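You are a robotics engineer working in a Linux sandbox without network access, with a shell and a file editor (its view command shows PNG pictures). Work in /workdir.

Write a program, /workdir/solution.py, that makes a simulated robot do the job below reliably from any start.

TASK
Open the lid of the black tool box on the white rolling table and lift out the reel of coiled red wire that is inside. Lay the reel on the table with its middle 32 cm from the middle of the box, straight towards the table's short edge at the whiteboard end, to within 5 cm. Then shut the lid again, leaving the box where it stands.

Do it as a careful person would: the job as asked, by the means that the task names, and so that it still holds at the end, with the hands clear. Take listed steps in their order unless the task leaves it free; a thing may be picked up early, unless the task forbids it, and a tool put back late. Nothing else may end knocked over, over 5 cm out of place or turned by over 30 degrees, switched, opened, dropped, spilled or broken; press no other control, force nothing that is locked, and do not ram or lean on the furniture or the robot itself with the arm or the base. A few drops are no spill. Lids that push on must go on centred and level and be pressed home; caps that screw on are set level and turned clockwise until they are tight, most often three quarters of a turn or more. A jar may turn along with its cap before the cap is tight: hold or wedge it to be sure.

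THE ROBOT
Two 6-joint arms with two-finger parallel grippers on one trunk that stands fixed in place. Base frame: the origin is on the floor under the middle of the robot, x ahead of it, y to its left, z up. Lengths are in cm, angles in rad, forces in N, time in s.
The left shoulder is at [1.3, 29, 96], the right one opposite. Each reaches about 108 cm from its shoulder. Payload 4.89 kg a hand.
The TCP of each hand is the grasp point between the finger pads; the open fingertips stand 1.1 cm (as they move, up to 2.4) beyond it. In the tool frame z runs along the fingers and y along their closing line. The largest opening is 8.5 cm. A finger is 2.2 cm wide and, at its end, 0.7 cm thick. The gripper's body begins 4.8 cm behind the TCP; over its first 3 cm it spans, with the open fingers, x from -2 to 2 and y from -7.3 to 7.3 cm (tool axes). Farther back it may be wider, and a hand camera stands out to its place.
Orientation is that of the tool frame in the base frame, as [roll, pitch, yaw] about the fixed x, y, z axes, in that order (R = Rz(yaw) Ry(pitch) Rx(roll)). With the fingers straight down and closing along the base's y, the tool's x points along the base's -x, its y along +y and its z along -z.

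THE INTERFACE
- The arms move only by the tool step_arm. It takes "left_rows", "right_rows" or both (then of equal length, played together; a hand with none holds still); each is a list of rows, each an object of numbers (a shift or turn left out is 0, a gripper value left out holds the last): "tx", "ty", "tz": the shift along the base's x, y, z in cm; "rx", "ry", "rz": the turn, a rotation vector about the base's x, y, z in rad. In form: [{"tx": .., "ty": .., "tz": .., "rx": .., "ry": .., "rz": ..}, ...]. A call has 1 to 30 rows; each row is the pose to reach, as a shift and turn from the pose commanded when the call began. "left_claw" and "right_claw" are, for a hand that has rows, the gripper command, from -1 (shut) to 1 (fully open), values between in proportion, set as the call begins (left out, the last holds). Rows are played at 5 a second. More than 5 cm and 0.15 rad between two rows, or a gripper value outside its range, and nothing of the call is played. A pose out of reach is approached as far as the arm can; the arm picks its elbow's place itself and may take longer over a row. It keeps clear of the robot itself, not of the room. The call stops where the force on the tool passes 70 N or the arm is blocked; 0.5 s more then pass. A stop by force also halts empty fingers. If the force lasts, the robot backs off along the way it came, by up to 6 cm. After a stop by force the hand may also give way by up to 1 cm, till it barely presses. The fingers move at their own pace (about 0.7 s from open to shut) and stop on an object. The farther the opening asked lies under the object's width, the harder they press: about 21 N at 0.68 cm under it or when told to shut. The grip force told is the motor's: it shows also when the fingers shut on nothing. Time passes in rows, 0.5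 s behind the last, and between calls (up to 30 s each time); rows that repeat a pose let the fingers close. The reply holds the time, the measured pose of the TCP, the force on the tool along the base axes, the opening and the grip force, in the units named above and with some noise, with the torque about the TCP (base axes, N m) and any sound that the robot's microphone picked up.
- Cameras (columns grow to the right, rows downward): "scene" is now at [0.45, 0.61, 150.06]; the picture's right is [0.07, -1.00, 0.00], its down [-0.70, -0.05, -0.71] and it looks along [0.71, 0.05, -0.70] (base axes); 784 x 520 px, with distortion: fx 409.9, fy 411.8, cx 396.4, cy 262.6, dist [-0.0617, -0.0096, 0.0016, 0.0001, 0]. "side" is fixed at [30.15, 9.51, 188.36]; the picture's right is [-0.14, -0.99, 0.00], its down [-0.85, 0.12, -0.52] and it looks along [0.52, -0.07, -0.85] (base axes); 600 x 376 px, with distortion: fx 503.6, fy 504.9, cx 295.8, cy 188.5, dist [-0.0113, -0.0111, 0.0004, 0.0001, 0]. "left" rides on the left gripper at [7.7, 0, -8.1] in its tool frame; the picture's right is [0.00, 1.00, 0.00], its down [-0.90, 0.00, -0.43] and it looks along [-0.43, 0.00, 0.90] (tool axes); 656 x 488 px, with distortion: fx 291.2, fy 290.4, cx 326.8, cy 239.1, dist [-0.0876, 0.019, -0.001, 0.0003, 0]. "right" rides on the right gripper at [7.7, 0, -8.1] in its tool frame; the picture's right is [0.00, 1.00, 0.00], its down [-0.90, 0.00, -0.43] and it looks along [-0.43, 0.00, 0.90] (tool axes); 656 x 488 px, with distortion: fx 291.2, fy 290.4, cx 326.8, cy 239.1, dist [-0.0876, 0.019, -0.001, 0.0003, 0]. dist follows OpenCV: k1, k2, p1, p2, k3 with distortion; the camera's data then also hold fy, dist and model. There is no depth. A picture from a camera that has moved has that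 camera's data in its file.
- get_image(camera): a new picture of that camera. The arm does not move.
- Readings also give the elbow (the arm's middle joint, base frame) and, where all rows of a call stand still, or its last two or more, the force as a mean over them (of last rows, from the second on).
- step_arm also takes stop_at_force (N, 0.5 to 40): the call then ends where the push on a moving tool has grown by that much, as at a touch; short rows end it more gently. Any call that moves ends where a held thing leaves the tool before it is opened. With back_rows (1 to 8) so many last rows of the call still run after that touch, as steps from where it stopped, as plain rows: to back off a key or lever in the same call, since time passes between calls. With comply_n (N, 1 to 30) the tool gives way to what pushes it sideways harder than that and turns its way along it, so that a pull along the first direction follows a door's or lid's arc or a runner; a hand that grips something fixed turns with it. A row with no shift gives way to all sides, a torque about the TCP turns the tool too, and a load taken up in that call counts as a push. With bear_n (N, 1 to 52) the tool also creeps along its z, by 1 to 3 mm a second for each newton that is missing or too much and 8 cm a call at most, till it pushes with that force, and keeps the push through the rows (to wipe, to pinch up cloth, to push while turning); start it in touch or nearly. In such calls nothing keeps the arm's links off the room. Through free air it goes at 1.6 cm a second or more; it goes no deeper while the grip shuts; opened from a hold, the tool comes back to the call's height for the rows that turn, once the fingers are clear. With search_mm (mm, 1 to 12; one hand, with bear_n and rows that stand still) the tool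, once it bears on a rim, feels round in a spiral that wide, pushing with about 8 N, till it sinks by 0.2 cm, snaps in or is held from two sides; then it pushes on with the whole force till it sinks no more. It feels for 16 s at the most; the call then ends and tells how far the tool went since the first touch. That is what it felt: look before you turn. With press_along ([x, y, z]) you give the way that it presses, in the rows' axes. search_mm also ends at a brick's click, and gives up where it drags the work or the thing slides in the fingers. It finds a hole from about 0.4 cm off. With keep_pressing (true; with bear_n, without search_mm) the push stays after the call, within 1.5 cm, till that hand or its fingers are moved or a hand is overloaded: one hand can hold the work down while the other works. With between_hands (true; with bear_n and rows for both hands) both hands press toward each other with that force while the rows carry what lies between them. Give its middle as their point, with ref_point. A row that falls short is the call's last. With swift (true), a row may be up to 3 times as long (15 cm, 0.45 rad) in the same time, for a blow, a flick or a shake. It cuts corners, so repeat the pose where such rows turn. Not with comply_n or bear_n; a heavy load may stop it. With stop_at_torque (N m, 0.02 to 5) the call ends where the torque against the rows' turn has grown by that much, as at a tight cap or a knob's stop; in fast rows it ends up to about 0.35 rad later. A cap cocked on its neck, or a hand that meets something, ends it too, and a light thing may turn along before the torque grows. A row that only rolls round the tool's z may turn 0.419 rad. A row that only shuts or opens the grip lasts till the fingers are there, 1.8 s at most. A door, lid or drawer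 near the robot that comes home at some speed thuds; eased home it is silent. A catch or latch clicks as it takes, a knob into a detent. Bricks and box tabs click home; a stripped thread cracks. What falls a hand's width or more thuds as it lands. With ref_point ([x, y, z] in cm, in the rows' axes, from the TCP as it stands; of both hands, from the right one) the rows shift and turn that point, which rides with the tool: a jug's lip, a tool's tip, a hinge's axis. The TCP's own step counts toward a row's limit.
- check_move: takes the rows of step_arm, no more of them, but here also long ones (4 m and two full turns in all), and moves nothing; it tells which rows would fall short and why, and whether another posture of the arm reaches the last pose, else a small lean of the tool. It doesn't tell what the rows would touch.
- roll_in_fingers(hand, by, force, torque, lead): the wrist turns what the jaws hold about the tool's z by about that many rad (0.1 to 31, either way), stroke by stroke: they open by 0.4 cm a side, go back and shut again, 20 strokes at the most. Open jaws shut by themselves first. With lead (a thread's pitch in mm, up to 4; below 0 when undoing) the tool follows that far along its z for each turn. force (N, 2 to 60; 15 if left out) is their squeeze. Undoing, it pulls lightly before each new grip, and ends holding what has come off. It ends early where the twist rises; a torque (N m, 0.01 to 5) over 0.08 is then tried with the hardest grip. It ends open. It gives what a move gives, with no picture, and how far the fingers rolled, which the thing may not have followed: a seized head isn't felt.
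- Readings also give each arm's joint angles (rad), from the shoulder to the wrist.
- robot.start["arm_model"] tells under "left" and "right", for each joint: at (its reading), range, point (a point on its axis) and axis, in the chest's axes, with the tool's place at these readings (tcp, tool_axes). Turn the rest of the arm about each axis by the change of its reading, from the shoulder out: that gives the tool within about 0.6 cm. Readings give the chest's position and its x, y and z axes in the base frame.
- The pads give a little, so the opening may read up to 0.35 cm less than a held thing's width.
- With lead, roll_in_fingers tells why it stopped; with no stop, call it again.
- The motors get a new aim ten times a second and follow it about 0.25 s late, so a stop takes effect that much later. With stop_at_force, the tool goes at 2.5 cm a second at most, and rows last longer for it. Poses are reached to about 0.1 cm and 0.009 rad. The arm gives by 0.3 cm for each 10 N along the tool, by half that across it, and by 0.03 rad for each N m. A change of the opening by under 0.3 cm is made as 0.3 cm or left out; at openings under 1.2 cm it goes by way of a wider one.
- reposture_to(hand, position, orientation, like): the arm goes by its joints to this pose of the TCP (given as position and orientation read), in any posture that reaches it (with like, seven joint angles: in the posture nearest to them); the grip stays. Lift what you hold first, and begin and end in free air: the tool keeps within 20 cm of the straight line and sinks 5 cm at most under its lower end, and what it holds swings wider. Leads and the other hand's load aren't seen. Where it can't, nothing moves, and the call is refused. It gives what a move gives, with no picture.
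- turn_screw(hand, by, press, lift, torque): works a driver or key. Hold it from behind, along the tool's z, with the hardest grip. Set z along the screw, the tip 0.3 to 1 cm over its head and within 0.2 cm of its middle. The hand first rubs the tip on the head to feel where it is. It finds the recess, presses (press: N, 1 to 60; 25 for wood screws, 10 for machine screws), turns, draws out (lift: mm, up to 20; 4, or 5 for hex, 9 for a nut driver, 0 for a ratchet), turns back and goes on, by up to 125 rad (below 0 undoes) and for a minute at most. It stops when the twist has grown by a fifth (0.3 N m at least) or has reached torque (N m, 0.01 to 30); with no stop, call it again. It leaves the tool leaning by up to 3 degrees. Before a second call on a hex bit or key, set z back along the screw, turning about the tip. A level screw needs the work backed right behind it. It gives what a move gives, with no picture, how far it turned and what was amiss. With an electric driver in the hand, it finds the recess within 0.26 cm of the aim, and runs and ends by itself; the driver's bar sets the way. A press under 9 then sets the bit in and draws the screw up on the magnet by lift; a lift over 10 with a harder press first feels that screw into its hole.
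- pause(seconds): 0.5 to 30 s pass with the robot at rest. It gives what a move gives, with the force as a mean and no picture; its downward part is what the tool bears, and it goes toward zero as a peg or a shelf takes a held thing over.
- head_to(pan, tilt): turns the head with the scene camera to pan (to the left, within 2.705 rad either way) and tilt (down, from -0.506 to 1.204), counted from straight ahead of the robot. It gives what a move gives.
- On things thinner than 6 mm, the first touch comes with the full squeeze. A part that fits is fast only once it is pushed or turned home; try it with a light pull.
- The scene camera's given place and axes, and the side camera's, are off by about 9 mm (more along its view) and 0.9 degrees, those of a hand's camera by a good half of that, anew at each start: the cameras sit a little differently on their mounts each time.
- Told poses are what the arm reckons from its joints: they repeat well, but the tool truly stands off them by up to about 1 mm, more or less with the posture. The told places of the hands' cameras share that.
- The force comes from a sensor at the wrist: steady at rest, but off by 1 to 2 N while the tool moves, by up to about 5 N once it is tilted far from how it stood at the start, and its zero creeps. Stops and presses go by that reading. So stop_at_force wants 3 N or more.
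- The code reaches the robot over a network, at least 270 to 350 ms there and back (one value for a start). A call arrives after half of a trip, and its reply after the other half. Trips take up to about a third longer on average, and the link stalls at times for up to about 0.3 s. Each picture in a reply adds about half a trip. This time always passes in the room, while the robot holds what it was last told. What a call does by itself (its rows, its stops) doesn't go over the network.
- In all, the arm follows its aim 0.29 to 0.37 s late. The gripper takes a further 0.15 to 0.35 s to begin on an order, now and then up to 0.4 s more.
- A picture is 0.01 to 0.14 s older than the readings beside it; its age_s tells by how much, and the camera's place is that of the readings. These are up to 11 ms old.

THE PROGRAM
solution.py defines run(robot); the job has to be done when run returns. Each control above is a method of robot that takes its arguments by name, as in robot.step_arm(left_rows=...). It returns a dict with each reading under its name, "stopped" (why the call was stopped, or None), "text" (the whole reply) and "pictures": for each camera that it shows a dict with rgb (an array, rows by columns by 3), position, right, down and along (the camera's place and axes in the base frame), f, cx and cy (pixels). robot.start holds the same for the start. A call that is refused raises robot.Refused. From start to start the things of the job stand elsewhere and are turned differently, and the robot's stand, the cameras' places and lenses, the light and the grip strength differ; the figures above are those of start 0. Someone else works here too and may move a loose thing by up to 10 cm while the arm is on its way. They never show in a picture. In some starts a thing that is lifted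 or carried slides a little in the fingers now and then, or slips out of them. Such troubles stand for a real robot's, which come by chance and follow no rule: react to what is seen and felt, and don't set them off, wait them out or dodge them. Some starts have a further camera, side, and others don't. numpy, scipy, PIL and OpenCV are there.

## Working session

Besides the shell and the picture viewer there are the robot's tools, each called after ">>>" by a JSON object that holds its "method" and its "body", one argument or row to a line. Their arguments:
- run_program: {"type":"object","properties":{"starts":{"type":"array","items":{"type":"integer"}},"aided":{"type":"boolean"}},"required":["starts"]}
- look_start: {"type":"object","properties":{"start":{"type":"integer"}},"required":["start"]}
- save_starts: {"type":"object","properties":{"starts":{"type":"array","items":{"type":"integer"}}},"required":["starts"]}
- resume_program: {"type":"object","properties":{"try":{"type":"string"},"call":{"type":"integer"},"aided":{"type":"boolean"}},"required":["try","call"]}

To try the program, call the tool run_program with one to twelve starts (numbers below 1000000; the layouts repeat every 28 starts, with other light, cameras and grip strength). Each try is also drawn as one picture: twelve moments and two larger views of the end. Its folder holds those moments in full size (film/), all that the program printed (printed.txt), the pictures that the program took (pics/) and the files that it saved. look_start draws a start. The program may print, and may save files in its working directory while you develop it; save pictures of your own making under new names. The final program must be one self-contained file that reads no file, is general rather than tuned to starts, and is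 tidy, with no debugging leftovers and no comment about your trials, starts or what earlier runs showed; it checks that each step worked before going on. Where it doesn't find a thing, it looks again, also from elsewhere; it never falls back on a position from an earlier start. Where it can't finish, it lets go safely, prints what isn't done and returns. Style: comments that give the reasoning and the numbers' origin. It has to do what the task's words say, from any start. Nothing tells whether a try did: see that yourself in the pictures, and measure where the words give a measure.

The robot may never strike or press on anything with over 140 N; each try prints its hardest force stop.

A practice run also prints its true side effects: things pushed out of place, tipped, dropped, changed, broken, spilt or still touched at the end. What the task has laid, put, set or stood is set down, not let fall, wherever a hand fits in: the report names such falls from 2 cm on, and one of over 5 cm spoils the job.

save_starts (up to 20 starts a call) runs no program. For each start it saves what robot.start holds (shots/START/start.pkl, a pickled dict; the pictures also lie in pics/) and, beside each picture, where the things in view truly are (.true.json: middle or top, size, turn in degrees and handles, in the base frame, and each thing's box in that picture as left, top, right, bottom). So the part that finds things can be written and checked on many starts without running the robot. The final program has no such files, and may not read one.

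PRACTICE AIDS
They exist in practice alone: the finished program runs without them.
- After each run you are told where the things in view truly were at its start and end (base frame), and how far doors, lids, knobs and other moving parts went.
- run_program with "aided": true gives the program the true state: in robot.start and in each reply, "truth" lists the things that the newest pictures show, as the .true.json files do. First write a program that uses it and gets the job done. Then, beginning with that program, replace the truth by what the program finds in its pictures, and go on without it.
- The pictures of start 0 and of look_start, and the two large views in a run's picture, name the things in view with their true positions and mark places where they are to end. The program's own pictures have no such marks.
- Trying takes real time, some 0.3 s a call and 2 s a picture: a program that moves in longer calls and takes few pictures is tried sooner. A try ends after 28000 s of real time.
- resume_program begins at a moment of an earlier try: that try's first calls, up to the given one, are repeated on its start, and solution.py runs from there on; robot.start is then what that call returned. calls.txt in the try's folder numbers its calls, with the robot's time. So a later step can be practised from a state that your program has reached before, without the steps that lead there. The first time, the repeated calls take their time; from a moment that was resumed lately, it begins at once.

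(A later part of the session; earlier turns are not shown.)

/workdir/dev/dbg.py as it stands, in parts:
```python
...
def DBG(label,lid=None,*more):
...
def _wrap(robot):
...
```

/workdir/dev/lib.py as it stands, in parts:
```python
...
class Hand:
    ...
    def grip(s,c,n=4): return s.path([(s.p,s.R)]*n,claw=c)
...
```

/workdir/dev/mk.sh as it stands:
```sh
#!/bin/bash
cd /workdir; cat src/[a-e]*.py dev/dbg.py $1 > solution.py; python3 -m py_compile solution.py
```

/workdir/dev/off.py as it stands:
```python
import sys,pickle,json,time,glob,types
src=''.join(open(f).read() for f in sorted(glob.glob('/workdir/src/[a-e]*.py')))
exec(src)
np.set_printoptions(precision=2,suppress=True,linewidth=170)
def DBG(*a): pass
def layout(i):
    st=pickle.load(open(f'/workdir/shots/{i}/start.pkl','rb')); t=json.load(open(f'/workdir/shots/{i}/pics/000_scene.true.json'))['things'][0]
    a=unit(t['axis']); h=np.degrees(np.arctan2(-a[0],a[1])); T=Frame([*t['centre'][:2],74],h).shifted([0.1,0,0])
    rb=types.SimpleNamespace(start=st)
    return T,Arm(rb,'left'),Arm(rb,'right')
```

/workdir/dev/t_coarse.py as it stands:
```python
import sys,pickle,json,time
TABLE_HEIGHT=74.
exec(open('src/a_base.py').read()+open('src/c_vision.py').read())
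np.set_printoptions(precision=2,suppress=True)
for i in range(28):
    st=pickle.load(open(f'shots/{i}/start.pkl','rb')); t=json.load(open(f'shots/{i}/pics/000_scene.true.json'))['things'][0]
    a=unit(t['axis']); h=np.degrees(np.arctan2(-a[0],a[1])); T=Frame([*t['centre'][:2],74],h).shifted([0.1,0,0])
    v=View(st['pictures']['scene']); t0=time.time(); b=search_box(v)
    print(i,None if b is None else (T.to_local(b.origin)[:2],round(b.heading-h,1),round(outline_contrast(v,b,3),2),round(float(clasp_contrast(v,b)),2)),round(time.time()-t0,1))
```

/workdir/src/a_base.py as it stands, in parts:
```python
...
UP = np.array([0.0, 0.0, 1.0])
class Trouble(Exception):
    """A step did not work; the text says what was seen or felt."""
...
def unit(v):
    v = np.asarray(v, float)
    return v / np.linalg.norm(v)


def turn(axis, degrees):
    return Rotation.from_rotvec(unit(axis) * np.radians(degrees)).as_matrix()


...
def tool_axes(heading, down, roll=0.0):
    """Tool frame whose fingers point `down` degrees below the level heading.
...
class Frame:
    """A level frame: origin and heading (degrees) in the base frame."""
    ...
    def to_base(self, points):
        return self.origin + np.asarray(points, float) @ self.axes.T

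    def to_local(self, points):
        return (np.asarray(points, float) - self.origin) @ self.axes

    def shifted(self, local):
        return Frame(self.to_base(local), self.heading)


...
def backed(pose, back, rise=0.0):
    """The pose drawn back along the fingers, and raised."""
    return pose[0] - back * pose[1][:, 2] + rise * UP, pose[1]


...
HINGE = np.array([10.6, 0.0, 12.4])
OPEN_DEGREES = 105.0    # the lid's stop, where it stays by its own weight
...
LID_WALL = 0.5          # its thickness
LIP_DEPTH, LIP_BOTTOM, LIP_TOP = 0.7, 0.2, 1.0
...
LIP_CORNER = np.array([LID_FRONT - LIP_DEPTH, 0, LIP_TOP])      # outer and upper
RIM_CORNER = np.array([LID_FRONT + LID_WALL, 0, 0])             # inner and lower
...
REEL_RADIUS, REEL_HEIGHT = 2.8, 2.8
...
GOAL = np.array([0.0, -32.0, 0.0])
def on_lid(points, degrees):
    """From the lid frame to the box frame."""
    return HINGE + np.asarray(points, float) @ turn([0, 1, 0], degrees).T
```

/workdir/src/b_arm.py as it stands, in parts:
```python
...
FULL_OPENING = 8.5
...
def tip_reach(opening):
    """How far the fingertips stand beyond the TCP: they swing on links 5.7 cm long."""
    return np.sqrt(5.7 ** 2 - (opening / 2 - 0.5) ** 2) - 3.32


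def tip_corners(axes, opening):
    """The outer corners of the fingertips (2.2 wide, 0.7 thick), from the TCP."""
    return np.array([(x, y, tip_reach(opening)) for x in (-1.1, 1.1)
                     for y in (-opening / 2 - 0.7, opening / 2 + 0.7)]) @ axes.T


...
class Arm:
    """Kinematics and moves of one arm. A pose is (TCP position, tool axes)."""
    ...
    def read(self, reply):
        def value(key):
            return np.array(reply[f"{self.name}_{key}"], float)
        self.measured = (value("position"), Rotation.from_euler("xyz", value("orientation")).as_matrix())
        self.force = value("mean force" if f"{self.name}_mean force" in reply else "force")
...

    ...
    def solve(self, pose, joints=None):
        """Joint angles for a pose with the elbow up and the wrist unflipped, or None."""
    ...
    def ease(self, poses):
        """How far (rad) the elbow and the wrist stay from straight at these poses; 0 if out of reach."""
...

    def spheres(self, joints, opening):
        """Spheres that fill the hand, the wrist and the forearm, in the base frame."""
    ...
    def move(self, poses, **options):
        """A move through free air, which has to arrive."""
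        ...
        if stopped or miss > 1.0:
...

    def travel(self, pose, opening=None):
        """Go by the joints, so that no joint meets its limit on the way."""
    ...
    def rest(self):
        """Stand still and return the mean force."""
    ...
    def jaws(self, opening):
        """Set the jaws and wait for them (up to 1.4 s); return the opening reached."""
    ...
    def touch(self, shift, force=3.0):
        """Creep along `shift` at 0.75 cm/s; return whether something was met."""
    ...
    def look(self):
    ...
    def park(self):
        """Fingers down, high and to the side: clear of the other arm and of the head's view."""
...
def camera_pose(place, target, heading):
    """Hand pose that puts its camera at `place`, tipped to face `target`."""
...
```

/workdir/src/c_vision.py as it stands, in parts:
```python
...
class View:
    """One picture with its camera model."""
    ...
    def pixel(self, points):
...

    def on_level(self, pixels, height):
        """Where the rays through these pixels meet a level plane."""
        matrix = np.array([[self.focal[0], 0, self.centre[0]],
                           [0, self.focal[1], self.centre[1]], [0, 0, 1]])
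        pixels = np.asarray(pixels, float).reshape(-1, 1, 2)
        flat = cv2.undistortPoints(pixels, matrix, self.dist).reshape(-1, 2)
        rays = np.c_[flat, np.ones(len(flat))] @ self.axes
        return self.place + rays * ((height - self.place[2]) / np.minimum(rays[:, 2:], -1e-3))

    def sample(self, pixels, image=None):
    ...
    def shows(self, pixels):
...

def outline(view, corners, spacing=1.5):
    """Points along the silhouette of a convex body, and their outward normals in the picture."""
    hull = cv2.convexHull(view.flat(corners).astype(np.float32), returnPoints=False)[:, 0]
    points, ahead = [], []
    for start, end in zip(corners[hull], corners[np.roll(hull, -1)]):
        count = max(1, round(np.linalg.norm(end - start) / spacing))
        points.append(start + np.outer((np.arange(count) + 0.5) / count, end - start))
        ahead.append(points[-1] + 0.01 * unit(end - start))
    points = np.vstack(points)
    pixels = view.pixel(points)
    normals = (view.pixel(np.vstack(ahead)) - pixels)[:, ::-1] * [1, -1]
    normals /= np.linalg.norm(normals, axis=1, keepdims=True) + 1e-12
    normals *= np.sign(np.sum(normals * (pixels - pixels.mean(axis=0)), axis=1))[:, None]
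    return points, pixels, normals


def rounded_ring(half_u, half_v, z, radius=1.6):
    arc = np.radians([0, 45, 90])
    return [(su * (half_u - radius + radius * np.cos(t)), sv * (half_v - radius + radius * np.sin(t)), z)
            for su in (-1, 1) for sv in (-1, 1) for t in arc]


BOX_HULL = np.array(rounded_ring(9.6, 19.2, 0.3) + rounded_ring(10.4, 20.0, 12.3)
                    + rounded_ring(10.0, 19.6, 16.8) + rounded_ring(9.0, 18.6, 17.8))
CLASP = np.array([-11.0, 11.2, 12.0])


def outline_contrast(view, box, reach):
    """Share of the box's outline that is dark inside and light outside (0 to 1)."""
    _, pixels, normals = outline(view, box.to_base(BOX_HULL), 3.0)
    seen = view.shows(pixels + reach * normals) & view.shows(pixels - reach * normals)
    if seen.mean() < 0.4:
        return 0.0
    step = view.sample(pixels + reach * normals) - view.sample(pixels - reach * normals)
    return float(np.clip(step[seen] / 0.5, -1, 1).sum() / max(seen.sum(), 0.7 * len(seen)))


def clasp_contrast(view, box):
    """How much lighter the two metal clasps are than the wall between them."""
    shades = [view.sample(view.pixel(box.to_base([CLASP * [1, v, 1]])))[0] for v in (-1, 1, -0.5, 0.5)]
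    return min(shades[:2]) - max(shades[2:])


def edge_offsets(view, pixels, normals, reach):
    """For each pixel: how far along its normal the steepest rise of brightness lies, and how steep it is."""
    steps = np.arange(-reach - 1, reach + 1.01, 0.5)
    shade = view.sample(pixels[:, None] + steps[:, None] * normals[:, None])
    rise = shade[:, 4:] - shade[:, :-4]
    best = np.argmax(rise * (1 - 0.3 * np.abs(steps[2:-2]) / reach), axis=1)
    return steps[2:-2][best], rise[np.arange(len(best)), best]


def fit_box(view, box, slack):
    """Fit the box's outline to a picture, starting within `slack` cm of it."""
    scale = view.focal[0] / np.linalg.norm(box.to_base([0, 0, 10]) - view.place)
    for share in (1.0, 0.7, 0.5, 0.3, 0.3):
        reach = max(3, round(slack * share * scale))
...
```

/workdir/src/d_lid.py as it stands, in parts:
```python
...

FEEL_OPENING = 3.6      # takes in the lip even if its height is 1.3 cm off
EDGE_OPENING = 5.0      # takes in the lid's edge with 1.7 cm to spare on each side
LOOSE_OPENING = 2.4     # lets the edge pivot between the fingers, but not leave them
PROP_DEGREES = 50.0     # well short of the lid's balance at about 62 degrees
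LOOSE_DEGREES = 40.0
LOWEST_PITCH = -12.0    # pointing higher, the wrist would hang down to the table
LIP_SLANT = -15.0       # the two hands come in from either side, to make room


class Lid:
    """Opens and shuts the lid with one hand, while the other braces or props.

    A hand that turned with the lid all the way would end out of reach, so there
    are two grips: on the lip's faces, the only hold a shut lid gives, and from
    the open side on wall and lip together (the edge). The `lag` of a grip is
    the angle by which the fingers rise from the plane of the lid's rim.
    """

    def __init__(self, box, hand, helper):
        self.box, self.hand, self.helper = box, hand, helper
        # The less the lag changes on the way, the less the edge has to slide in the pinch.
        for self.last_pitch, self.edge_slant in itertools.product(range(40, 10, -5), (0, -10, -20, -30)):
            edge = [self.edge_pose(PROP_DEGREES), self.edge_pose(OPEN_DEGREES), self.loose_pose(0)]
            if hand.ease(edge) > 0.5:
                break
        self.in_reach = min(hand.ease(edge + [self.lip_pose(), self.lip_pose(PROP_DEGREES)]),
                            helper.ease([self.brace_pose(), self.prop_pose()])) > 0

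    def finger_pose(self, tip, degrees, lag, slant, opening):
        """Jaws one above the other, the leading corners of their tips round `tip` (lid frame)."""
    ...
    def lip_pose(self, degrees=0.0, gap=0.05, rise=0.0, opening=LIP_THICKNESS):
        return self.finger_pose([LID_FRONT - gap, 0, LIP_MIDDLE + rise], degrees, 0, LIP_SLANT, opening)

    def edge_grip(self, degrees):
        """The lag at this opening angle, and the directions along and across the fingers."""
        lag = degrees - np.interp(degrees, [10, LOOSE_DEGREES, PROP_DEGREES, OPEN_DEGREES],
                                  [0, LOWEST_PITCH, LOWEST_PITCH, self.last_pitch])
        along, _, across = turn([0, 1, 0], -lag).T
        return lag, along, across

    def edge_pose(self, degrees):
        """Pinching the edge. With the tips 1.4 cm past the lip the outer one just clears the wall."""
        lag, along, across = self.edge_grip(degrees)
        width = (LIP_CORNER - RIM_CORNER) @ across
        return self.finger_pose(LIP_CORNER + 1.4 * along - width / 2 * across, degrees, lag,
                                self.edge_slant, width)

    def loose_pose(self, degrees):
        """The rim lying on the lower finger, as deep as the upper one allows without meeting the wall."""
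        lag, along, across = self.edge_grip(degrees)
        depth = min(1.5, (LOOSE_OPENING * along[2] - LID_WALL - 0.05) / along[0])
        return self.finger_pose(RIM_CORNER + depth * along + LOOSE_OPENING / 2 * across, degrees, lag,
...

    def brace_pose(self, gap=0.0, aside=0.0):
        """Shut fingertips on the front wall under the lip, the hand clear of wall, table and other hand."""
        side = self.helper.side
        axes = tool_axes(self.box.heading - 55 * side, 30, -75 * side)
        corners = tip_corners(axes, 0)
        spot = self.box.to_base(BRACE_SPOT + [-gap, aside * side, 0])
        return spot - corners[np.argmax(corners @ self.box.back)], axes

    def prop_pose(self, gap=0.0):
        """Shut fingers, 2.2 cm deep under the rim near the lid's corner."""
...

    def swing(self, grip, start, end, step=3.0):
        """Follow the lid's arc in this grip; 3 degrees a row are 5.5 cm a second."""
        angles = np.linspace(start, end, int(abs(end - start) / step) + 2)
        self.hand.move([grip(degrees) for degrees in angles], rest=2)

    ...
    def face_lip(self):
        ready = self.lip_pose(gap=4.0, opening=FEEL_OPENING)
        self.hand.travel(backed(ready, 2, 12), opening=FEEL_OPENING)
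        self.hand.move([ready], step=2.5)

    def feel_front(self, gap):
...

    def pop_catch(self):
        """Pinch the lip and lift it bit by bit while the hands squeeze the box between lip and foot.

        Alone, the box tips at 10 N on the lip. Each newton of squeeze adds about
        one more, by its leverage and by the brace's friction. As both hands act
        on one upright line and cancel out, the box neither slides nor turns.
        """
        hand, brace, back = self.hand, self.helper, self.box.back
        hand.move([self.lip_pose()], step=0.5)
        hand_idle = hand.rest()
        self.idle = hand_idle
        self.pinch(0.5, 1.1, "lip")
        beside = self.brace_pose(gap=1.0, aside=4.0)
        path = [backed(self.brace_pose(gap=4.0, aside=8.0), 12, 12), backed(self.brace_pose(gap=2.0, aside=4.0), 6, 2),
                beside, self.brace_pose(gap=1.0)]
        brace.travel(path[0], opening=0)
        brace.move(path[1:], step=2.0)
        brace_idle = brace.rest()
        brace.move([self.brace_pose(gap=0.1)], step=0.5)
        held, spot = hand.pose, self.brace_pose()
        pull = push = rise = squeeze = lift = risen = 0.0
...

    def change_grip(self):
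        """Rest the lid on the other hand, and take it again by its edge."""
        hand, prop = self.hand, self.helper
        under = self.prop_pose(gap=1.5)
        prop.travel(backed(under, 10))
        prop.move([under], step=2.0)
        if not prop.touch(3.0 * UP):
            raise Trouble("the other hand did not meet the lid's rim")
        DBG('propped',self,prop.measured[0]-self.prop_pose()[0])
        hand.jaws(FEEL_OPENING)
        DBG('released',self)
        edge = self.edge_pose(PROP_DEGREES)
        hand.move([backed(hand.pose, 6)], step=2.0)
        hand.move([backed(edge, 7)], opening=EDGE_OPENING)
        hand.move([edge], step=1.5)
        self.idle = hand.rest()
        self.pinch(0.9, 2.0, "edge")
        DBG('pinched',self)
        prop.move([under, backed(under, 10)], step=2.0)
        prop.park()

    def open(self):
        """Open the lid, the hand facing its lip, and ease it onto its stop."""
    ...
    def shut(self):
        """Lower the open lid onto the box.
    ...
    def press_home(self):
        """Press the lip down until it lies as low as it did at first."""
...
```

```bash
cd /workdir && python3 - <<'EOF'
c=open('src/c_vision.py').read()
i=c.index('def outline(view')
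c=c[:i]+'''def rounded_ring(half_u, half_v, z, radius=1.6):
    arc = np.radians([0, 45, 90])
    return [(su * (half_u - radius + radius * np.cos(t)), sv * (half_v - radius + radius * np.sin(t)), z)
            for su in (-1, 1) for sv in (-1, 1) for t in arc]


# The box as convex parts in its own frame, shut and open.
BODY = np.array(rounded_ring(9.6, 19.2, 0.3) + rounded_ring(10.4, 20.0, 12.3))
COVER = np.array(rounded_ring(10.4, 20.0, 12.4) + rounded_ring(10.0, 19.6, 16.8) + rounded_ring(9.0, 18.6, 17.8))
SHUT = [np.vstack([BODY, COVER])]
OPEN = [BODY, on_lid(COVER - HINGE, OPEN_DEGREES)]
CLASP = np.array([-11.0, 11.2, 12.0])


def outline(view, box, shape, spacing):
    """Points along the box's silhouette, their pixels, and their outward normals in the picture."""
    parts = [box.to_base(part) for part in shape]
    flats = [view.flat(part).astype(np.float32) for part in parts]
    found = []
    for part, flat in zip(parts, flats):
        hull = cv2.convexHull(flat, returnPoints=False)[:, 0]
        points, ahead = [], []
        for start, end in zip(part[hull], part[np.roll(hull, -1)]):
            count = max(1, round(np.linalg.norm(end - start) / spacing))
            points.append(start + np.outer((np.arange(count) + 0.5) / count, end - start))
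            ahead.append(points[-1] + 0.01 * unit(end - start))
        points = np.vstack(points)
        pixels = view.pixel(points)
        normals = (view.pixel(np.vstack(ahead)) - pixels)[:, ::-1] * [1, -1]
        normals /= np.linalg.norm(normals, axis=1, keepdims=True) + 1e-12
        normals *= np.sign(np.sum(normals * (pixels - pixels.mean(axis=0)), axis=1))[:, None]
        # Where two black parts overlap or nearly meet, no edge shows.
        free = np.ones(len(points), bool)
        for other in (cv2.convexHull(f) for f in flats if f is not flat):
            free &= [cv2.pointPolygonTest(other, (x, y), True) < -0.05 for x, y in view.flat(points)]
        found.append(np.c_[points, pixels, normals][free])
    return np.split(np.vstack(found), [3, 5], axis=1)


def outline_contrast(view, box, shape, reach):
    """Share of the box's outline that is dark `reach` cm inside and light as far outside (0 to 1)."""
    _, pixels, normals = outline(view, box, shape, 3.0)
    normals = normals * max(3.0, reach * view.scale(box.origin))
    seen = view.shows(pixels + normals) & view.shows(pixels - normals)
    if seen.mean() < 0.4:
        return 0.0
    step = view.sample(pixels + normals) - view.sample(pixels - normals)
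    return float(np.clip(step[seen] / 0.5, -1, 1).sum() / max(seen.sum(), 0.7 * len(seen)))


def clasp_contrast(view, box):
    """How much lighter the two metal clasps are than the wall between them."""
    shades = [view.sample(view.pixel(box.to_base([CLASP * [1, v, 1]])))[0] for v in (-1, 1, -0.5, 0.5)]
    return min(shades[:2]) - max(shades[2:])


def edge_offsets(view, pixels, normals, reach):
    """For each pixel: how far along its normal the steepest rise of brightness lies, and how steep it is."""
    steps = np.arange(-reach - 1, reach + 1.01, 0.5)
    shade = view.sample(pixels[:, None] + steps[:, None] * normals[:, None])
    rise = shade[:, 4:] - shade[:, :-4]
    best = np.argmax(rise * (1 - 0.3 * np.abs(steps[2:-2]) / reach), axis=1)
    return steps[2:-2][best], rise[np.arange(len(best)), best]


def fit_box(view, box, shape):
    """Fit the box's outline to a picture, starting within 3 cm of it."""
    scale = view.scale(box.to_base([0, 0, 10]))
    for slack in (3.0, 2.1, 1.5, 0.9, 0.9):
        reach = max(3, round(slack * scale))
        points, pixels, normals = outline(view, box, shape, 1.0)
        offsets, rise = edge_offsets(view, pixels, normals, reach)
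        keep = (rise > 0.06) & view.shows(pixels + reach * normals) & view.shows(pixels - reach * normals)
        if keep.sum() < 25:
            break
        local, normals = box.to_local(points[keep]), normals[keep]
        edges = pixels[keep] + offsets[keep, None] * normals

        def moved(change):
            return Frame(box.origin + [change[0], change[1], 0], box.heading + change[2])

        def misses(change):
            return np.sum((view.pixel(moved(change).to_base(local)) - edges) * normals, axis=1) / scale

        box = moved(least_squares(misses, np.zeros(3), loss="cauchy", f_scale=0.3, diff_step=1e-3).x)
    return box


def best_fit(view, guesses, shape):
    """Fit the likeliest of many guesses; return the best fit's outline contrast, and the fit."""
    guesses = sorted(guesses, key=lambda box: -outline_contrast(view, box, shape, 2.0))
    fits = [fit_box(view, box, shape) for box in guesses[:3]]
    return max(((outline_contrast(view, box, shape, 0.7), box) for box in fits), key=lambda fit: fit[0])


def search_box(view):
    """The shut box anywhere on a table top in this picture, or None."""
    # Places whose inside is dark are shortlisted, then judged by their outline.
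    columns, rows = np.meshgrid(np.arange(0, view.size[0], 7), np.arange(0, view.size[1], 7))
    middles = view.on_level(np.c_[columns.ravel(), rows.ravel()], TABLE_HEIGHT + 9) - 9 * UP
    middles = middles[np.linalg.norm(middles[:, :2], axis=1) < 140]
    inside = np.array(list(itertools.product((-7, 7), (-16, -8, 0, 8, 16), (3, 14))))
    around = np.array([(u, v, 0) for u in (-13, 0) for v in (-25, 25)] + [(-14, v, 0) for v in (-12, 0, 12)])
    shortlist = []
    for heading in range(-90, 90, 10):
        axes = turn(UP, heading)
        dark = view.pixel(middles[:, None] + inside @ axes.T)
        light = view.pixel(middles[:, None] + around @ axes.T)
        score = (np.median(view.sample(light), axis=1) - np.percentile(view.sample(dark), 85, axis=1))
        score[view.shows(dark).mean(axis=1) < 0.6] = -9
        shortlist += [(score[i], Frame(middles[i], heading)) for i in np.argsort(-score)[:25]]
    if not shortlist:
        return None
    shortlist.sort(key=lambda entry: -entry[0])
    contrast, box = best_fit(view, [box for _, box in shortlist[:150]], SHUT)
    return box if contrast > 0.55 and clasp_contrast(view, box) > 0.15 else None


def locate_box(view, guess):
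    """The box within 12 cm of a guess, and whether its lid is open; None if it is not there."""
    guesses = [guess.shifted([u, v, 0]) for u, v in itertools.product(range(-12, 13, 3), repeat=2)]
    fits = [best_fit(view, guesses, shape) for shape in (SHUT, OPEN)]
    DBG('locate',None,fits[0][0],fits[1][0])
    is_open = fits[1][0] > fits[0][0]
    contrast, box = fits[is_open]
    return (box, is_open) if contrast > 0.55 else None

'''
c=c.replace('''    def on_level(self''','''    def scale(self, point):
        """Pixels to the centimetre at this point."""
        return self.focal[0] / np.linalg.norm(point - self.place)

    def on_level(self''')
open('src/c_vision.py','w').write(c)
d=open('src/d_lid.py').read()
d=d.replace('''        ready = self.lip_pose(gap=4.0, opening=FEEL_OPENING)
        self.hand.travel(backed(ready, 2, 12), opening=FEEL_OPENING)
        self.hand.move([ready], step=2.5)
''','''        self.hand.travel(self.lip_pose(gap=4.0, rise=14.0), opening=FEEL_OPENING)
        self.hand.move([self.lip_pose(gap=2.5, opening=FEEL_OPENING)], step=2.5)
''')
d=d.replace('55 * side, 30, -75','55 * side, 33, -75')
d=d.replace('''LIP_SLANT = -15.0       # the two hands come in from either side, to make room
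''','')
d=d.replace('0, LIP_SLANT, opening','0, self.lip_slant, opening')
d=d.replace('''        # The less the lag''','''        # The two hands come in from either side, as far as the wrist allows, to make room.
        for self.lip_slant in (-20, -15, -10):
            if hand.ease([self.lip_pose()]) > 0.27:
                break
        # The less the lag''')
open('src/d_lid.py','w').write(d)
EOF
sed -i 's/round(outline_contrast(v,b,3),2)/round(outline_contrast(v,b,SHUT,0.7),2)/' dev/t_coarse.py && python3 dev/t_coarse.py
cat > dev/r2.py <<'EOF'
def survey(arm,box):
    arm.travel(camera_pose(box.to_base([-24,0,46]),box.to_base([3,0,12]),box.heading),opening=8.5)
    return locate_box(arm.look(),box)
def run(robot):
    _wrap(robot)
    L,R=Arm(robot,'left'),Arm(robot,'right')
    L.park(); R.park()
    robot.head_to(pan=0.1,tilt=0.65)
    v=View(robot.get_image(camera='scene')['pictures']['scene'])
    box=search_box(v)
    arms=sorted((L,R),key=lambda a:np.linalg.norm(box.to_base(HINGE)-a.pivots[0]))
    lid=[l for l in (Lid(box,*arms),Lid(box,*arms[::-1])) if l.in_reach][0]
    hand=lid.hand
    box,op=survey(hand,box); lid=Lid(box,hand,lid.helper); DBG('hand',lid,op,hand.name,lid.lip_slant,lid.edge_slant,lid.last_pitch)
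    lid.face_lip()
    lid.open()
    b,op=survey(hand,lid.box); print('open fit',op,lid.box.to_local(b.origin),b.heading-lid.box.heading)
    lid.shut()
    lid.press_home()
    hand.move([lid.lip_pose(gap=4,rise=14)])
    b,op=survey(hand,lid.box); print('shut fit',op,lid.box.to_local(b.origin),b.heading-lid.box.heading)
EOF
dev/mk.sh dev/r2.py
```

```text
0 (array([-0.94, -1.36]), np.float64(0.3), 0.98, 0.79) 0.9
1 (array([1.67, 0.33]), np.float64(-0.1), 1.0, 0.72) 0.8
2 (array([2.01, 0.98]), np.float64(1.3), 0.97, 0.76) 0.8
3 (array([1.37, 1.33]), np.float64(3.0), 0.69, 0.55) 1.1
4 (array([-0.46, -0.99]), np.float64(0.8), 0.99, 0.68) 1.2
5 (array([ 0.53, -0.64]), np.float64(-0.3), 1.0, 0.76) 1.2
6 (array([0.34, 1.5 ]), np.float64(1.6), 0.91, 0.79) 0.6
7 (array([2.22, 1.92]), np.float64(-1.1), 0.77, 0.81) 0.7
8 (array([-4.46, -1.35]), np.float64(0.6), 0.94, 0.76) 1.0
9 (array([ 0.71, -0.01]), np.float64(-0.5), 0.98, 0.76) 1.0
10 (array([-1.64, -0.56]), np.float64(-1.1), 0.95, 0.79) 0.6
11 (array([1.1 , 0.96]), np.float64(0.3), 0.89, 0.81) 0.7
12 (array([ 1.73, -0.13]), np.float64(0.8), 1.0, 0.69) 0.8
13 (array([ 2.14, -1.53]), np.float64(-0.3), 0.92, 0.71) 0.8
14 (array([1.58, 0.57]), np.float64(1.3), 1.0, 0.88) 0.9
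15 (array([1.36, 1.06]), np.float64(0.7), 0.95, 0.64) 1.1
16 (array([3.03, 0.71]), np.float64(-0.6), 0.69, 0.83) 0.9
17 (array([-2.16,  1.05]), np.float64(0.3), 0.96, 0.71) 1.3
18 (array([ 1.17, -1.72]), np.float64(-1.5), 0.96, 0.6) 1.2
19 (array([1.6 , 0.55]), np.float64(0.8), 0.97, 0.57) 0.8
20 (array([3.56, 1.57]), np.float64(-0.6), 0.72, 0.8) 1.1
21 (array([2.5 , 0.53]), np.float64(-0.2), 0.91, 0.77) 1.0
22 (array([ 0.45, -0.75]), np.float64(-0.3), 1.0, 0.63) 1.3
23 (array([ 2.27, -0.85]), np.float64(0.6), 1.0, 0.62) 0.8
24 (array([ 2.85, -1.4 ]), np.float64(-0.3), 1.0, 0.82) 0.9
25 (array([-0.56,  2.21]), np.float64(-0.2), 1.0, 0.81) 1.0
26 (array([-0.38, -1.31]), np.float64(-0.4), 1.0, 0.7) 1.0
27 (array([4.22, 0.65]), np.float64(0.9), 0.73, 0.77) 1.0
```

>>> {"method": "run_program", "body": {
  "starts": [19,8,10],
  "aided": true
}}

```text
start 19: the program crashed; ended at 157 s after 76 calls; force stops 0; side effects: tool box lid is still touched; picture: runs/016_start19/film.png
truly, at the start (base frame, cm): tool box lid middle [84.9, 15.8, 90.7], turned to -0.0 degrees (shut 0.0, open 105.0); rolling table top top [98.5, 41.8, 74.0], turned -90.0 degrees
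truly, at the end (base frame, cm): tool box lid middle [84.9, 15.8, 91.3], turned to 3.1 degrees (shut 0.0, open 105.0); wire reel middle [84.8, 7.7, 75.8], turned -90.0 degrees; rolling table top top [98.5, 41.8, 74.0], turned -90.0 degrees; tool box middle [84.8, 15.8, 80.1], turned -91.0 degrees; aluminium profile middle [69.2, 47.2, 77.0], turned -107.0 degrees; aluminium profile middle [69.2, 47.3, 75.0], turned -107.0 degrees; corner bracket middle [92.8, 47.4, 75.6], turned -65.0 degrees; rolling table middle [98.5, 41.8, 39.5], turned -90.0 degrees
truly, parts that move: tool box lid turns from 0 (shut) to 105 (open) degrees: -0 at the start, -0 to 105 on the way, 3.1 at the end
p 6.4 5.6 [0.13 0.06 0.18] [-0.07 -0.01 -0.03] 0.8
pop 4.5 7.9 [0.13 0.06 0.2 ] [-0.07 -0.   -0.13] 0.8
pop 6.7 10.5 [0.15 0.03 0.21] [-0.05 -0.   -0.14] 0.8
pop 7.0 12.8 [0.15 0.03 0.22] [-0.05 -0.   -0.14] 0.8
pop 9.9 13.2 [0.16 0.04 0.23] [-0.04  0.01 -0.13] 0.8
pop 13.0 15.2 [0.16 0.04 0.24] [-0.03 -0.   -0.14] 0.8
pop 12.5 5.7 [0.18 0.07 1.  ] [-0.03 -0.   -0.14] 0.8
popped w 0.8 F [3.95 0.47 0.06] angle 2.4 hinge-est [ 0.02 -0.04  0.02] dyaw 0.5
50 w 0.8 F [ 2.31 -1.56 -1.42] angle 49.1 hinge-est [ 0.32 -0.13  0.02] dyaw 0.5
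propped w 0.8 F [ 2.31 -1.56 -1.42] angle 49.5 hinge-est [ 0.22 -0.14  0.02] dyaw 0.5 [ 0.01 -0.01 -0.36]
released w 3.56 F [0.27 0.29 2.01] angle 49.4 hinge-est [ 0.22 -0.14  0.02] dyaw 0.5
pinched w 1.32 F [ 0.09 -0.07  0.03] angle 49.4 hinge-est [ 0.22 -0.14  0.02] dyaw 0.5
changed w 1.32 F [ 0.09 -0.07  0.03] angle 49.3 hinge-est [ 0.22 -0.14  0.02] dyaw 0.5
104 w 1.28 F [2.78 4.56 6.54] angle 103.8 hinge-est [ 0.22 -0.14  0.02] dyaw 0.5
open w 5.04 F [0.59 0.25 1.69] angle 105.0 hinge-est [ 0.22 -0.14  0.02] dyaw 0.5
locate 0.49778790743845813 0.8858649071226729
open fit True [ 0.78 -0.43  0.  ] 0.6827993987025163
regrip w 1.28 F [ 2.19 -0.2   2.32] angle 104.7 hinge-est [ 0.22 -0.14  0.02] dyaw 0.5
40 w 1.4 F [ 2.78 -3.57 -2.64] angle 39.5 hinge-est [ 0.02 -0.04  0.02] dyaw 0.5
loose w 2.48 F [ 0.43 -0.26 -3.78] angle 36.9 hinge-est [ 0.02 -0.04  0.02] dyaw 0.5
20 w 3.16 F [ 2.03 -0.93 -0.75] angle 18.4 hinge-est [-0.68 -0.14  0.02] dyaw -0.1
8 w 3.44 F [-4.04 -0.65 -2.12] angle 7.1 hinge-est [-0.38 -0.14  0.02] dyaw -0.1
Traceback (most recent call last):
  File "solution.py", line 784, in run
    lid.shut()
    ~~~~~~~~^^
  File "solution.py", line 714, in shut
    self.swing(self.loose_pose, 8, 3,step=1.0)
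    ~~~~~~~~~~^^^^^^^^^^^^^^^^^^^^^^^^^^^^^^^^
  File "solution.py", line 580, in swing
    self.hand.move([grip(degrees) for degrees in angles], rest=2)
    ~~~~~~~~~~~~~~^^^^^^^^^^^^^^^^^^^^^^^^^^^^^^^^^^^^^^^^^^^^^^^
  File "solution.py", line 237, in move
    raise Trouble(f"the {self.name} hand ended {miss:.1f} cm off its aim ({stopped})")
<run_path>.Trouble: the left hand ended 0.1 cm off its aim (stopped in row 9 (left hand): the held thing left the tool; the commanded pose is now the measured one)

start 8: the program crashed; ended at 156 s after 77 calls; force stops 0; side effects: tool box lid is still touched; picture: runs/016_start8/film.png
truly, at the start (base frame, cm): tool box lid middle [85.2, 11.0, 90.7], turned to -0.0 degrees (shut 0.0, open 105.0)
truly, at the end (base frame, cm): tool box lid middle [85.4, 10.8, 91.6], turned to 5.2 degrees (shut 0.0, open 105.0); wire reel middle [79.5, 5.3, 75.8], turned -135.0 degrees; tool box middle [85.2, 11.1, 80.1], turned -135.0 degrees; aluminium profile middle [96.3, 44.2, 77.0], turned -152.0 degrees; aluminium profile middle [96.4, 44.3, 75.0], turned -152.0 degrees; corner bracket middle [113.1, 27.7, 75.6], turned -110.0 degrees; rolling table middle [113.2, 19.7, 39.5], turned -135.0 degrees
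truly, parts that move: tool box lid turns from 0 (shut) to 105 (open) degrees: -0 at the start, -0 to 105 on the way, 5.2 at the end
 ] [-0.15 -0.01  0.04] 0.79
pop 5.8 10.3 [0.19 0.03 0.21] [-0.12  0.01 -0.05] 0.79
pop 6.6 10.9 [0.18 0.04 0.22] [-0.12  0.01 -0.05] 0.79
pop 9.0 11.1 [0.17 0.01 0.22] [-0.12 -0.02 -0.05] 0.79
pop 9.3 13.5 [0.17 0.01 0.23] [-0.13 -0.01 -0.05] 0.79
pop 10.6 13.6 [0.16 0.   0.23] [-0.12 -0.03 -0.05] 0.79
pop 12.2 8.0 [0.14 0.   0.62] [-0.14 -0.03 -0.05] 0.79
pop 12.0 -1.8 [0.14 0.01 0.86] [-0.14 -0.03 -0.05] 0.79
popped w 0.79 F [5.32 0.36 2.26] angle 1.9 hinge-est [0.12 0.07 0.03] dyaw 0.3
50 w 0.79 F [-0.58  0.53  1.28] angle 49.3 hinge-est [0.27 0.08 0.03] dyaw 0.3
propped w 0.79 F [-0.58  0.53  1.28] angle 49.4 hinge-est [0.27 0.08 0.03] dyaw 0.3 [-0.03  0.03 -0.52]
released w 3.67 F [0.19 0.18 1.58] angle 49.3 hinge-est [0.27 0.08 0.03] dyaw 0.3
pinched w 1.32 F [0.13 0.16 0.15] angle 49.3 hinge-est [0.27 0.08 0.03] dyaw 0.3
changed w 1.32 F [0.13 0.16 0.15] angle 49.3 hinge-est [0.27 0.08 0.03] dyaw 0.3
104 w 1.27 F [3.93 2.99 6.79] angle 103.5 hinge-est [0.27 0.08 0.03] dyaw 0.3
open w 5.04 F [0.82 0.71 0.92] angle 105.0 hinge-est [0.27 0.08 0.03] dyaw 0.3
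locate 0.46068878893582327 0.7754349404192985
open fit True [ 0.43 -0.41  0.  ] 0.9979318525823189
regrip w 1.27 F [2.73 0.71 2.68] angle 104.7 hinge-est [0.27 0.08 0.03] dyaw 0.3
40 w 1.36 F [ 2.78 -1.33 -1.36] angle 39.5 hinge-est [0.12 0.07 0.03] dyaw 0.3
loose w 2.44 F [ 1.   -0.13 -3.06] angle 37.0 hinge-est [0.12 0.07 0.03] dyaw 0.3
20 w 2.33 F [ 0.62 -0.3  -2.01] angle 19.5 hinge-est [-0.37  0.14  0.03] dyaw 0.3
8 w 2.08 F [-0.24 -0.17 -1.46] angle 6.7 hinge-est [-0.37  0.14  0.03] dyaw 0.3
Traceback (most recent call last):
  File "solution.py", line 784, in run
    lid.shut()
    ~~~~~~~~^^
  File "solution.py", line 714, in shut
    self.swing(self.loose_pose, 8, 3,step=1.0)
    ~~~~~~~~~~^^^^^^^^^^^^^^^^^^^^^^^^^^^^^^^^
  File "solution.py", line 580, in swing
    self.hand.move([grip(degrees) for degrees in angles], rest=2)
    ~~~~~~~~~~~~~~^^^^^^^^^^^^^^^^^^^^^^^^^^^^^^^^^^^^^^^^^^^^^^^
  File "solution.py", line 237, in move
    raise Trouble(f"the {self.name} hand ended {miss:.1f} cm off its aim ({stopped})")
<run_path>.Trouble: the left hand ended 1.0 cm off its aim (stopped in row 4 (left hand): the held thing left the tool; the commanded pose is now the measured one)

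start 10: the program crashed; ended at 179 s after 93 calls; force stops 0; side effects: none; picture: runs/016_start10/film.png
truly, at the start (base frame, cm): tool box lid middle [84.9, -10.4, 90.7], turned to -0.0 degrees (shut 0.0, open 105.0); rolling table top top [98.5, 15.6, 74.0], turned -90.0 degrees
truly, at the end (base frame, cm): tool box lid middle [84.9, -10.4, 91.1], turned to 2.3 degrees (shut 0.0, open 105.0); wire reel middle [84.9, -18.4, 75.8], turned -89.0 degrees; rolling table top top [98.5, 15.6, 74.0], turned -90.0 degrees; tool box middle [84.8, -10.4, 80.1], turned -89.0 degrees; aluminium profile middle [69.2, 21.0, 77.0], turned -107.0 degrees; aluminium profile middle [69.2, 21.1, 75.0], turned -107.0 degrees; corner bracket middle [92.8, 21.2, 75.6], turned -65.0 degrees; rolling table middle [98.5, 15.6, 39.5], turned -90.0 degrees
truly, parts that move: tool box lid turns from 0 (shut) to 105 (open) degrees: -0 at the start, -0 to 105 on the way, 2.3 at the end
-0.01 -0.03] 0.8
pop 5.6 10.6 [ 0.09 -0.02  0.25] [ 0.02 -0.04 -0.11] 0.8
pop 7.0 11.0 [ 0.09 -0.02  0.25] [ 0.02 -0.04 -0.11] 0.8
pop 9.5 10.9 [ 0.1  -0.05  0.22] [ 0.04 -0.06 -0.11] 0.8
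pop 10.4 13.0 [ 0.1  -0.04  0.25] [ 0.04 -0.06 -0.12] 0.8
pop 10.0 3.9 [ 0.14 -0.03  1.  ] [ 0.04 -0.06 -0.12] 0.8
popped w 0.8 F [ 4.93 -0.89  0.11] angle 2.3 hinge-est [ 0.05 -0.2   0.13] dyaw -1.6
50 w 0.8 F [ 3.49 -1.85 -2.03] angle 48.8 hinge-est [ 0.35 -0.11  0.13] dyaw -1.6
propped w 0.8 F [ 3.49 -1.85 -2.03] angle 49.1 hinge-est [ 0.25 -0.1   0.13] dyaw -1.6 [ 0.1  -0.04 -0.38]
released w 3.57 F [1.61 0.22 1.18] angle 48.9 hinge-est [ 0.25 -0.1   0.13] dyaw -1.6
pinched w 1.33 F [0.89 0.43 0.24] angle 49.0 hinge-est [ 0.15 -0.1   0.13] dyaw -1.6
changed w 1.33 F [0.89 0.43 0.24] angle 49.1 hinge-est [ 0.15 -0.1   0.13] dyaw -1.6
104 w 1.29 F [ 3.73 -3.59  4.19] angle 103.5 hinge-est [0.16 0.2  0.13] dyaw -1.0
open w 5.04 F [1.53 1.56 2.56] angle 105.0 hinge-est [0.16 0.2  0.13] dyaw -1.0
locate 0.45480716705322266 0.7328416540267619
open fit True [0.36 0.98 0.  ] -0.21753844784364773
regrip w 1.29 F [1.97 0.7  2.42] angle 104.8 hinge-est [0.16 0.2  0.13] dyaw -1.0
40 w 1.4 F [ 0.99  3.59 -1.57] angle 39.6 hinge-est [-0.04  0.    0.13] dyaw -1.0
loose w 2.48 F [-0.24  0.59 -3.85] angle 37.0 hinge-est [-0.04  0.    0.13] dyaw -1.0
20 w 2.48 F [ 0.96  0.38 -4.  ] angle 19.2 hinge-est [-0.24  0.01  0.13] dyaw -0.5
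8 w 2.45 F [ 0.04  1.53 -2.79] angle 7.4 hinge-est [-0.24  0.01  0.13] dyaw -0.5
3 w 2.42 F [-0.88  1.05 -2.11] angle 2.5 hinge-est [-0.24  0.01  0.13] dyaw -0.5
0 w 2.48 F [-2.02  1.1   2.28] angle 2.1 hinge-est [-0.24  0.01  0.13] dyaw -0.5
away w 2.34 F [-1.72  0.24 -0.36] angle 2.3 hinge-est [-0.24  0.01  0.13] dyaw -0.5
front w 2.42 F [ 0.5   0.98 -0.46] angle 2.2 hinge-est [0.67 0.01 0.13] dyaw -0.5
light w 2.42 F [1.11 1.36 1.64] angle 2.0 hinge-est [0.67 0.01 0.13] dyaw -0.5 0.7049999999999841
Traceback (most recent call last):
  File "solution.py", line 785, in run
    lid.press_home()
    ~~~~~~~~~~~~~~^^
  File "solution.py", line 728, in press_home
    r=self.feel_lip(force)
  File "solution.py", line 604, in feel_lip
    raise Trouble("the upper finger did not meet the lip")
<run_path>.Trouble: the upper finger did not meet the lip
```

```bash
cd /workdir && python3 - <<'EOF'
d=open('src/d_lid.py').read()
i=d.index('FEEL_OPENING = '); j=d.index('class Lid')
d=d[:i]+'''FEEL_OPENING = 3.6      # takes in the lip even if its height is 1.3 cm off
EDGE_OPENING = 5.0      # takes in the lid's edge with 1.8 cm to spare on each side
PROP_DEGREES = 50.0     # well short of the lid's balance at about 62 degrees
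AJAR_DEGREES = 2.5      # here the lid comes to lie on its catch
PRESS_SPOT = np.array([-6.5, 0.0, 17.9])    # on the shut lid, between its front and its handle


'''+d[j:]
d=d.replace('''self.edge_pose(OPEN_DEGREES), self.loose_pose(0)]''','''self.edge_pose(OPEN_DEGREES)]''')
i=d.index('    def edge_grip'); j=d.index('    def brace_pose')
d=d[:i]+'''    def edge_pose(self, degrees):
        """Pinching the edge. With the tips 1.4 cm past the lip the outer one just clears the wall."""
        # A pinch at under 50 degrees of lag squeezes the edge out, while
        # fingers that point up by over 12 degrees hang the wrist down to the table.
        lag = degrees - np.interp(degrees, [PROP_DEGREES, OPEN_DEGREES], [-12, self.last_pitch])
        along, _, across = turn([0, 1, 0], -lag).T
        width = (LIP_CORNER - RIM_CORNER) @ across
        return self.finger_pose(LIP_CORNER + 1.4 * along - width / 2 * across, degrees, lag,
                                self.edge_slant, width)

'''+d[j:]
i=d.index('    def swing('); j=d.index('    def pop_catch')
d=d[:i]+'''    def swing(self, grip, start, end):
        """Follow the lid's arc in this grip; 3 degrees a row are 5.5 cm a second."""
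        angles = np.linspace(start, end, int(abs(end - start) / 3) + 2)
        self.hand.move([grip(degrees) for degrees in angles], rest=2)

    def pinch(self, least, most, what):
        if not least < self.hand.jaws(0) < most:
            raise Trouble(f"the jaws shut to {self.hand.opening:.1f} cm, not on the lid's {what}")

    def face_lip(self):
        self.hand.travel(self.lip_pose(gap=4.0, rise=14.0), opening=FEEL_OPENING)
        self.hand.move([self.lip_pose(gap=2.5, opening=FEEL_OPENING)], step=2.5)

    def feel_front(self, degrees):
        """With the jaws round the lip, touch the lid's front wall and correct the box's place by it."""
        hand, inward = self.hand, turn(self.box.left, degrees) @ self.box.back
        hand.move([self.lip_pose(degrees, gap=2.0, opening=FEEL_OPENING)], step=1.5)
        if not hand.touch(3.5 * inward):
            raise Trouble("the fingers did not meet the lid's front")
        off = (hand.measured[0] - self.lip_pose(degrees, opening=FEEL_OPENING)[0]) @ inward
        self.box = self.box.shifted([off / (inward @ self.box.back), 0, 0])

    def feel_height(self):
        """Touch the shut lip with the upper finger and correct the box's height by it."""
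        hand = self.hand
        hand.move([self.lip_pose(gap=0.1, opening=FEEL_OPENING)])
        if not hand.touch(-3.2 * UP):
            raise Trouble("the upper finger did not meet the lip")
        # The hand gives way by 0.1 cm after a touch.
        top = hand.measured[0][2] + hand.opening / 2 - 0.1
        self.box = self.box.shifted([0, 0, top - self.box.to_base(HINGE)[2] - LIP_TOP])

    def take_lip(self, degrees):
        self.hand.move([self.lip_pose(degrees)], step=0.5)
        idle = self.idle = self.hand.rest()
        self.pinch(0.5, 1.1, "lip")
        return idle

    def take_edge(self, degrees):
        self.hand.move([self.edge_pose(degrees)], step=1.5)
        self.idle = self.hand.rest()
        self.pinch(0.9, 2.0, "edge")

    def let_go(self, opening):
        self.hand.jaws(opening)
        self.hand.move([backed(self.hand.pose, 7)], step=2.0)

'''+d[j:]
d=d.replace('''        hand.move([self.lip_pose()], step=0.5)
        hand_idle = hand.rest()
        self.idle = hand_idle
        self.pinch(0.5, 1.1, "lip")
''','''        hand_idle = self.take_lip(0)
''')
i=d.index('    def change_grip')
d=d[:i]+'''    def prop(self):
        """Bring the other hand under the rim, so that this one can change its grip."""
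        under = self.prop_pose(gap=1.5)
        self.helper.travel(backed(under, 10), opening=0)
        self.helper.move([under], step=2.0)
        if not self.helper.touch(3.0 * UP):
            raise Trouble("the other hand did not meet the lid's rim")
        DBG('propped',self,self.helper.measured[0]-self.prop_pose()[0])

    def unprop(self):
        under = self.prop_pose(gap=1.5)
        self.helper.move([under, backed(under, 10)], step=2.0)
        self.helper.park()

    def open(self):
        """Open the lid, the hand facing its lip, and ease it onto its stop."""
        self.feel_front(0)
        self.feel_height()
        DBG('lip',self)
        self.pop_catch()
        DBG('popped',self)
        self.swing(self.lip_pose, 4, PROP_DEGREES)
        self.prop()
        self.let_go(FEEL_OPENING)
        self.hand.move([backed(self.edge_pose(PROP_DEGREES), 7)], opening=EDGE_OPENING)
        self.take_edge(PROP_DEGREES)
        DBG('changed',self)
        self.unprop()
        self.swing(self.edge_pose, PROP_DEGREES, OPEN_DEGREES - 0.5)
        self.let_go(EDGE_OPENING)
        DBG('open',self)

    def lower(self):
        """Ease the open lid down onto its catch."""
        self.hand.travel(backed(self.edge_pose(OPEN_DEGREES), 10), opening=EDGE_OPENING)
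        self.take_edge(OPEN_DEGREES)
        DBG('regrip',self)
        self.swing(self.edge_pose, OPEN_DEGREES, PROP_DEGREES)
        self.prop()
        self.let_go(EDGE_OPENING)
        self.hand.move([self.lip_pose(PROP_DEGREES, gap=6.0)], opening=FEEL_OPENING)
        DBG('before',self)
        self.feel_front(PROP_DEGREES)
        DBG('felt',self)
        self.take_lip(PROP_DEGREES)
        DBG('changed',self)
        self.unprop()
        self.swing(self.lip_pose, PROP_DEGREES, AJAR_DEGREES)
        DBG('ajar',self)
        self.hand.jaws(FEEL_OPENING)
        self.hand.move([self.lip_pose(gap=2.5, rise=1.0), self.lip_pose(gap=4.0, rise=14.0)], step=2.0)
        DBG('away',self)

    def press_home(self):
        """Press on the lid with shut fingers, harder each time, until it lies at its shut height."""
        hand = self.hand
        axes = tool_axes(self.box.heading, 90)
        shut = self.box.to_base(PRESS_SPOT) + tip_reach(0) * UP, axes
        hand.travel(backed(shut, 8), opening=0)
        hand.move([backed(shut, 1.8)], step=2.0)
        hand.touch(-2.8 * UP); DBG('first',self,hand.measured[0][2]-shut[0][2])
        for force in (20.0, 30.0, 40.0):
            met = hand.touch(-2.8 * UP, force)
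            DBG('pressed',self,hand.measured[0][2]-shut[0][2])
            hand.move([backed(shut, 1.0)], step=0.5)
            met = met and hand.touch(-2.0 * UP)
            # Lying on its catch, the lid is 0.65 cm higher at this spot.
            ajar = hand.measured[0][2] - shut[0][2]
            DBG('then',self,ajar)
            if not met or ajar < 0.35:
                break
            hand.move([backed(shut, 1.2)], step=0.5)
        hand.move([backed(shut, 10)])
        if not met:
            raise Trouble("the fingers did not meet the lid's top")
        if ajar >= 0.35:
            raise Trouble(f"the lid stays {ajar:.1f} cm ajar")
'''
open('src/d_lid.py','w').write(d)
EOF
cat > src/e_reel.py <<'EOF'


# -------------------------------------------------------------------- reel

CARRY_RISE = 15.5       # takes the reel 3.5 cm over the rim, in case it slides in the fingers


def clearance(spheres, box):
    """The least gap between these spheres and the open box."""
    local = box.to_local(spheres[:, :3])
    over_rim = local[:, 2] - HINGE[2]
    # Measured from the middle of the walls, which taper by 0.05 cm per cm.
    out = np.abs(local[:, :2]) - [10.15, 19.75] - 0.05 * np.minimum(over_rim, 0)[:, None]
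    level = np.linalg.norm(np.maximum(out, 0), axis=1) - np.minimum(out.max(axis=1), 0)
    walls = np.hypot(level, np.maximum(over_rim, 0)) - LID_WALL / 2
    half = np.array([10.9, 20.0, 4.0])
    in_lid = (local - HINGE) @ turn([0, 1, 0], OPEN_DEGREES) - half * [-1, 0, 1]
    lid = np.linalg.norm(np.maximum(np.abs(in_lid) - half, 0), axis=1)
    return np.min(np.minimum(walls, lid) - spheres[:, 3])


def reel_pose(foot, heading, lean):
    """Jaws across both flanges of the reel that lies on `foot`, the fingertips 0.4 cm over the ground.

    The hand leans about its closing line only, so the reel stays flat in it.
    """
    axes = tool_axes(heading, 90 - lean)
    corners = tip_corners(axes, 2 * REEL_RADIUS)
    pads = (tip_reach(2 * REEL_RADIUS) - 1.0) * axes[:, 2]
    return foot - pads * [1, 1, 0] + (0.4 - corners[:, 2].min()) * UP, axes


def raised(pose, rise=CARRY_RISE):
    return backed(pose, 0, rise)


def judge(arm, box, pose):
    """How good a pose at the reel is (0 or less: unusable), and the roll of the last joint there."""
    joints = arm.solve(pose)
    above = None if joints is None else arm.solve(raised(pose), joints)
    if above is None:
        return 0.0, 0.0
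    # Beyond 2 cm of room and 0.6 rad of bend in the elbow, more is no better.
    room = clearance(arm.spheres(joints, FULL_OPENING), box) / 2.0
    return min(room, (min(joints[2], above[2]) - 0.2) / 0.4, 1.0), joints[5]


def plan_carry(arms, box, start, end):
    """The arm and the grip (lean, heading at the start, heading at the end) that suit best, or None."""
    headings = box.heading + np.arange(0, 360, 30)
    best, plan = 0.15, None
    for lean, arm in itertools.product((0, -8, 8, -16, 16, -24, 24), arms):
        ceiling = 1 - abs(lean) / 80
        if ceiling <= best:
            break
        picks = [(*judge(arm, box, reel_pose(start, heading, lean)), heading) for heading in headings]
        if max(picks)[0] * ceiling <= best:
            continue
        places = [(*judge(arm, box, reel_pose(end, heading, lean)), heading) for heading in headings]
        for (first, roll, heading), (second, last_roll, last) in itertools.product(picks, places):
            # The wrist has to get from one to the other the short way.
            twist = abs((last - heading + 180) % 360 - 180)
            if twist <= 90 and abs(last_roll - roll) < 2.2:
                score = min(first, second) * ceiling - twist / 1000 - abs(roll) / 100
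                if score > best:
                    best, plan = score, (arm, lean, heading, last)
    return plan
EOF
cat > dev/t_plan.py <<'EOF'
exec(open('/workdir/dev/off.py').read())
for i in range(28):
    box,L,R=layout(i); s=f'{i:2d} {box.origin[:2]}'
    for uv in [(0,-8)]+([(0,2),(0,-15),(6,-8),(-6,-8),(6,0),(5.5,-15)] if i in (0,1,2,10,13,15,18,22) else []):
        t=time.time(); p=plan_carry((L,R),box,box.to_base([*uv,.4]),box.to_base(GOAL))
        if p is None: s+=f' | {uv} None'; continue
        arm,lean,h0,h1=p
        s+=f' | {uv} {arm.name[0]} {lean} {h0-box.heading:.0f} {h1-box.heading:.0f} {judge(arm,box,reel_pose(box.to_base([*uv,.4]),h0,lean))[0]:.2f} {judge(arm,box,reel_pose(box.to_base(GOAL),h1,lean))[0]:.2f} {time.time()-t:.1f}s'
    print(s)
EOF
python3 dev/t_plan.py
```

```text
<string>:177: RuntimeWarning: invalid value encountered in arcsin
numpy/linalg/_linalg.py:2431: RuntimeWarning: invalid value encountered in det
  r = _umath_linalg.det(a, signature=signature)
Traceback (most recent call last):
  File "/workdir/dev/t_plan.py", line 5, in <module>
    t=time.time(); p=plan_carry((L,R),box,box.to_base([*uv,.4]),box.to_base(GOAL))
                     ~~~~~~~~~~^^^^^^^^^^^^^^^^^^^^^^^^^^^^^^^^^^^^^^^^^^^^^^^^^^^
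  File "<string>", line 787, in plan_carry
  File "<string>", line 770, in judge
  File "<string>", line 179, in solve
  File "<string>", line 38, in rotvec
  File "scipy/spatial/transform/_rotation.pyx", line 1159, in scipy.spatial.transform._rotation.Rotation.from_matrix
numpy.linalg.LinAlgError: SVD did not converge
```

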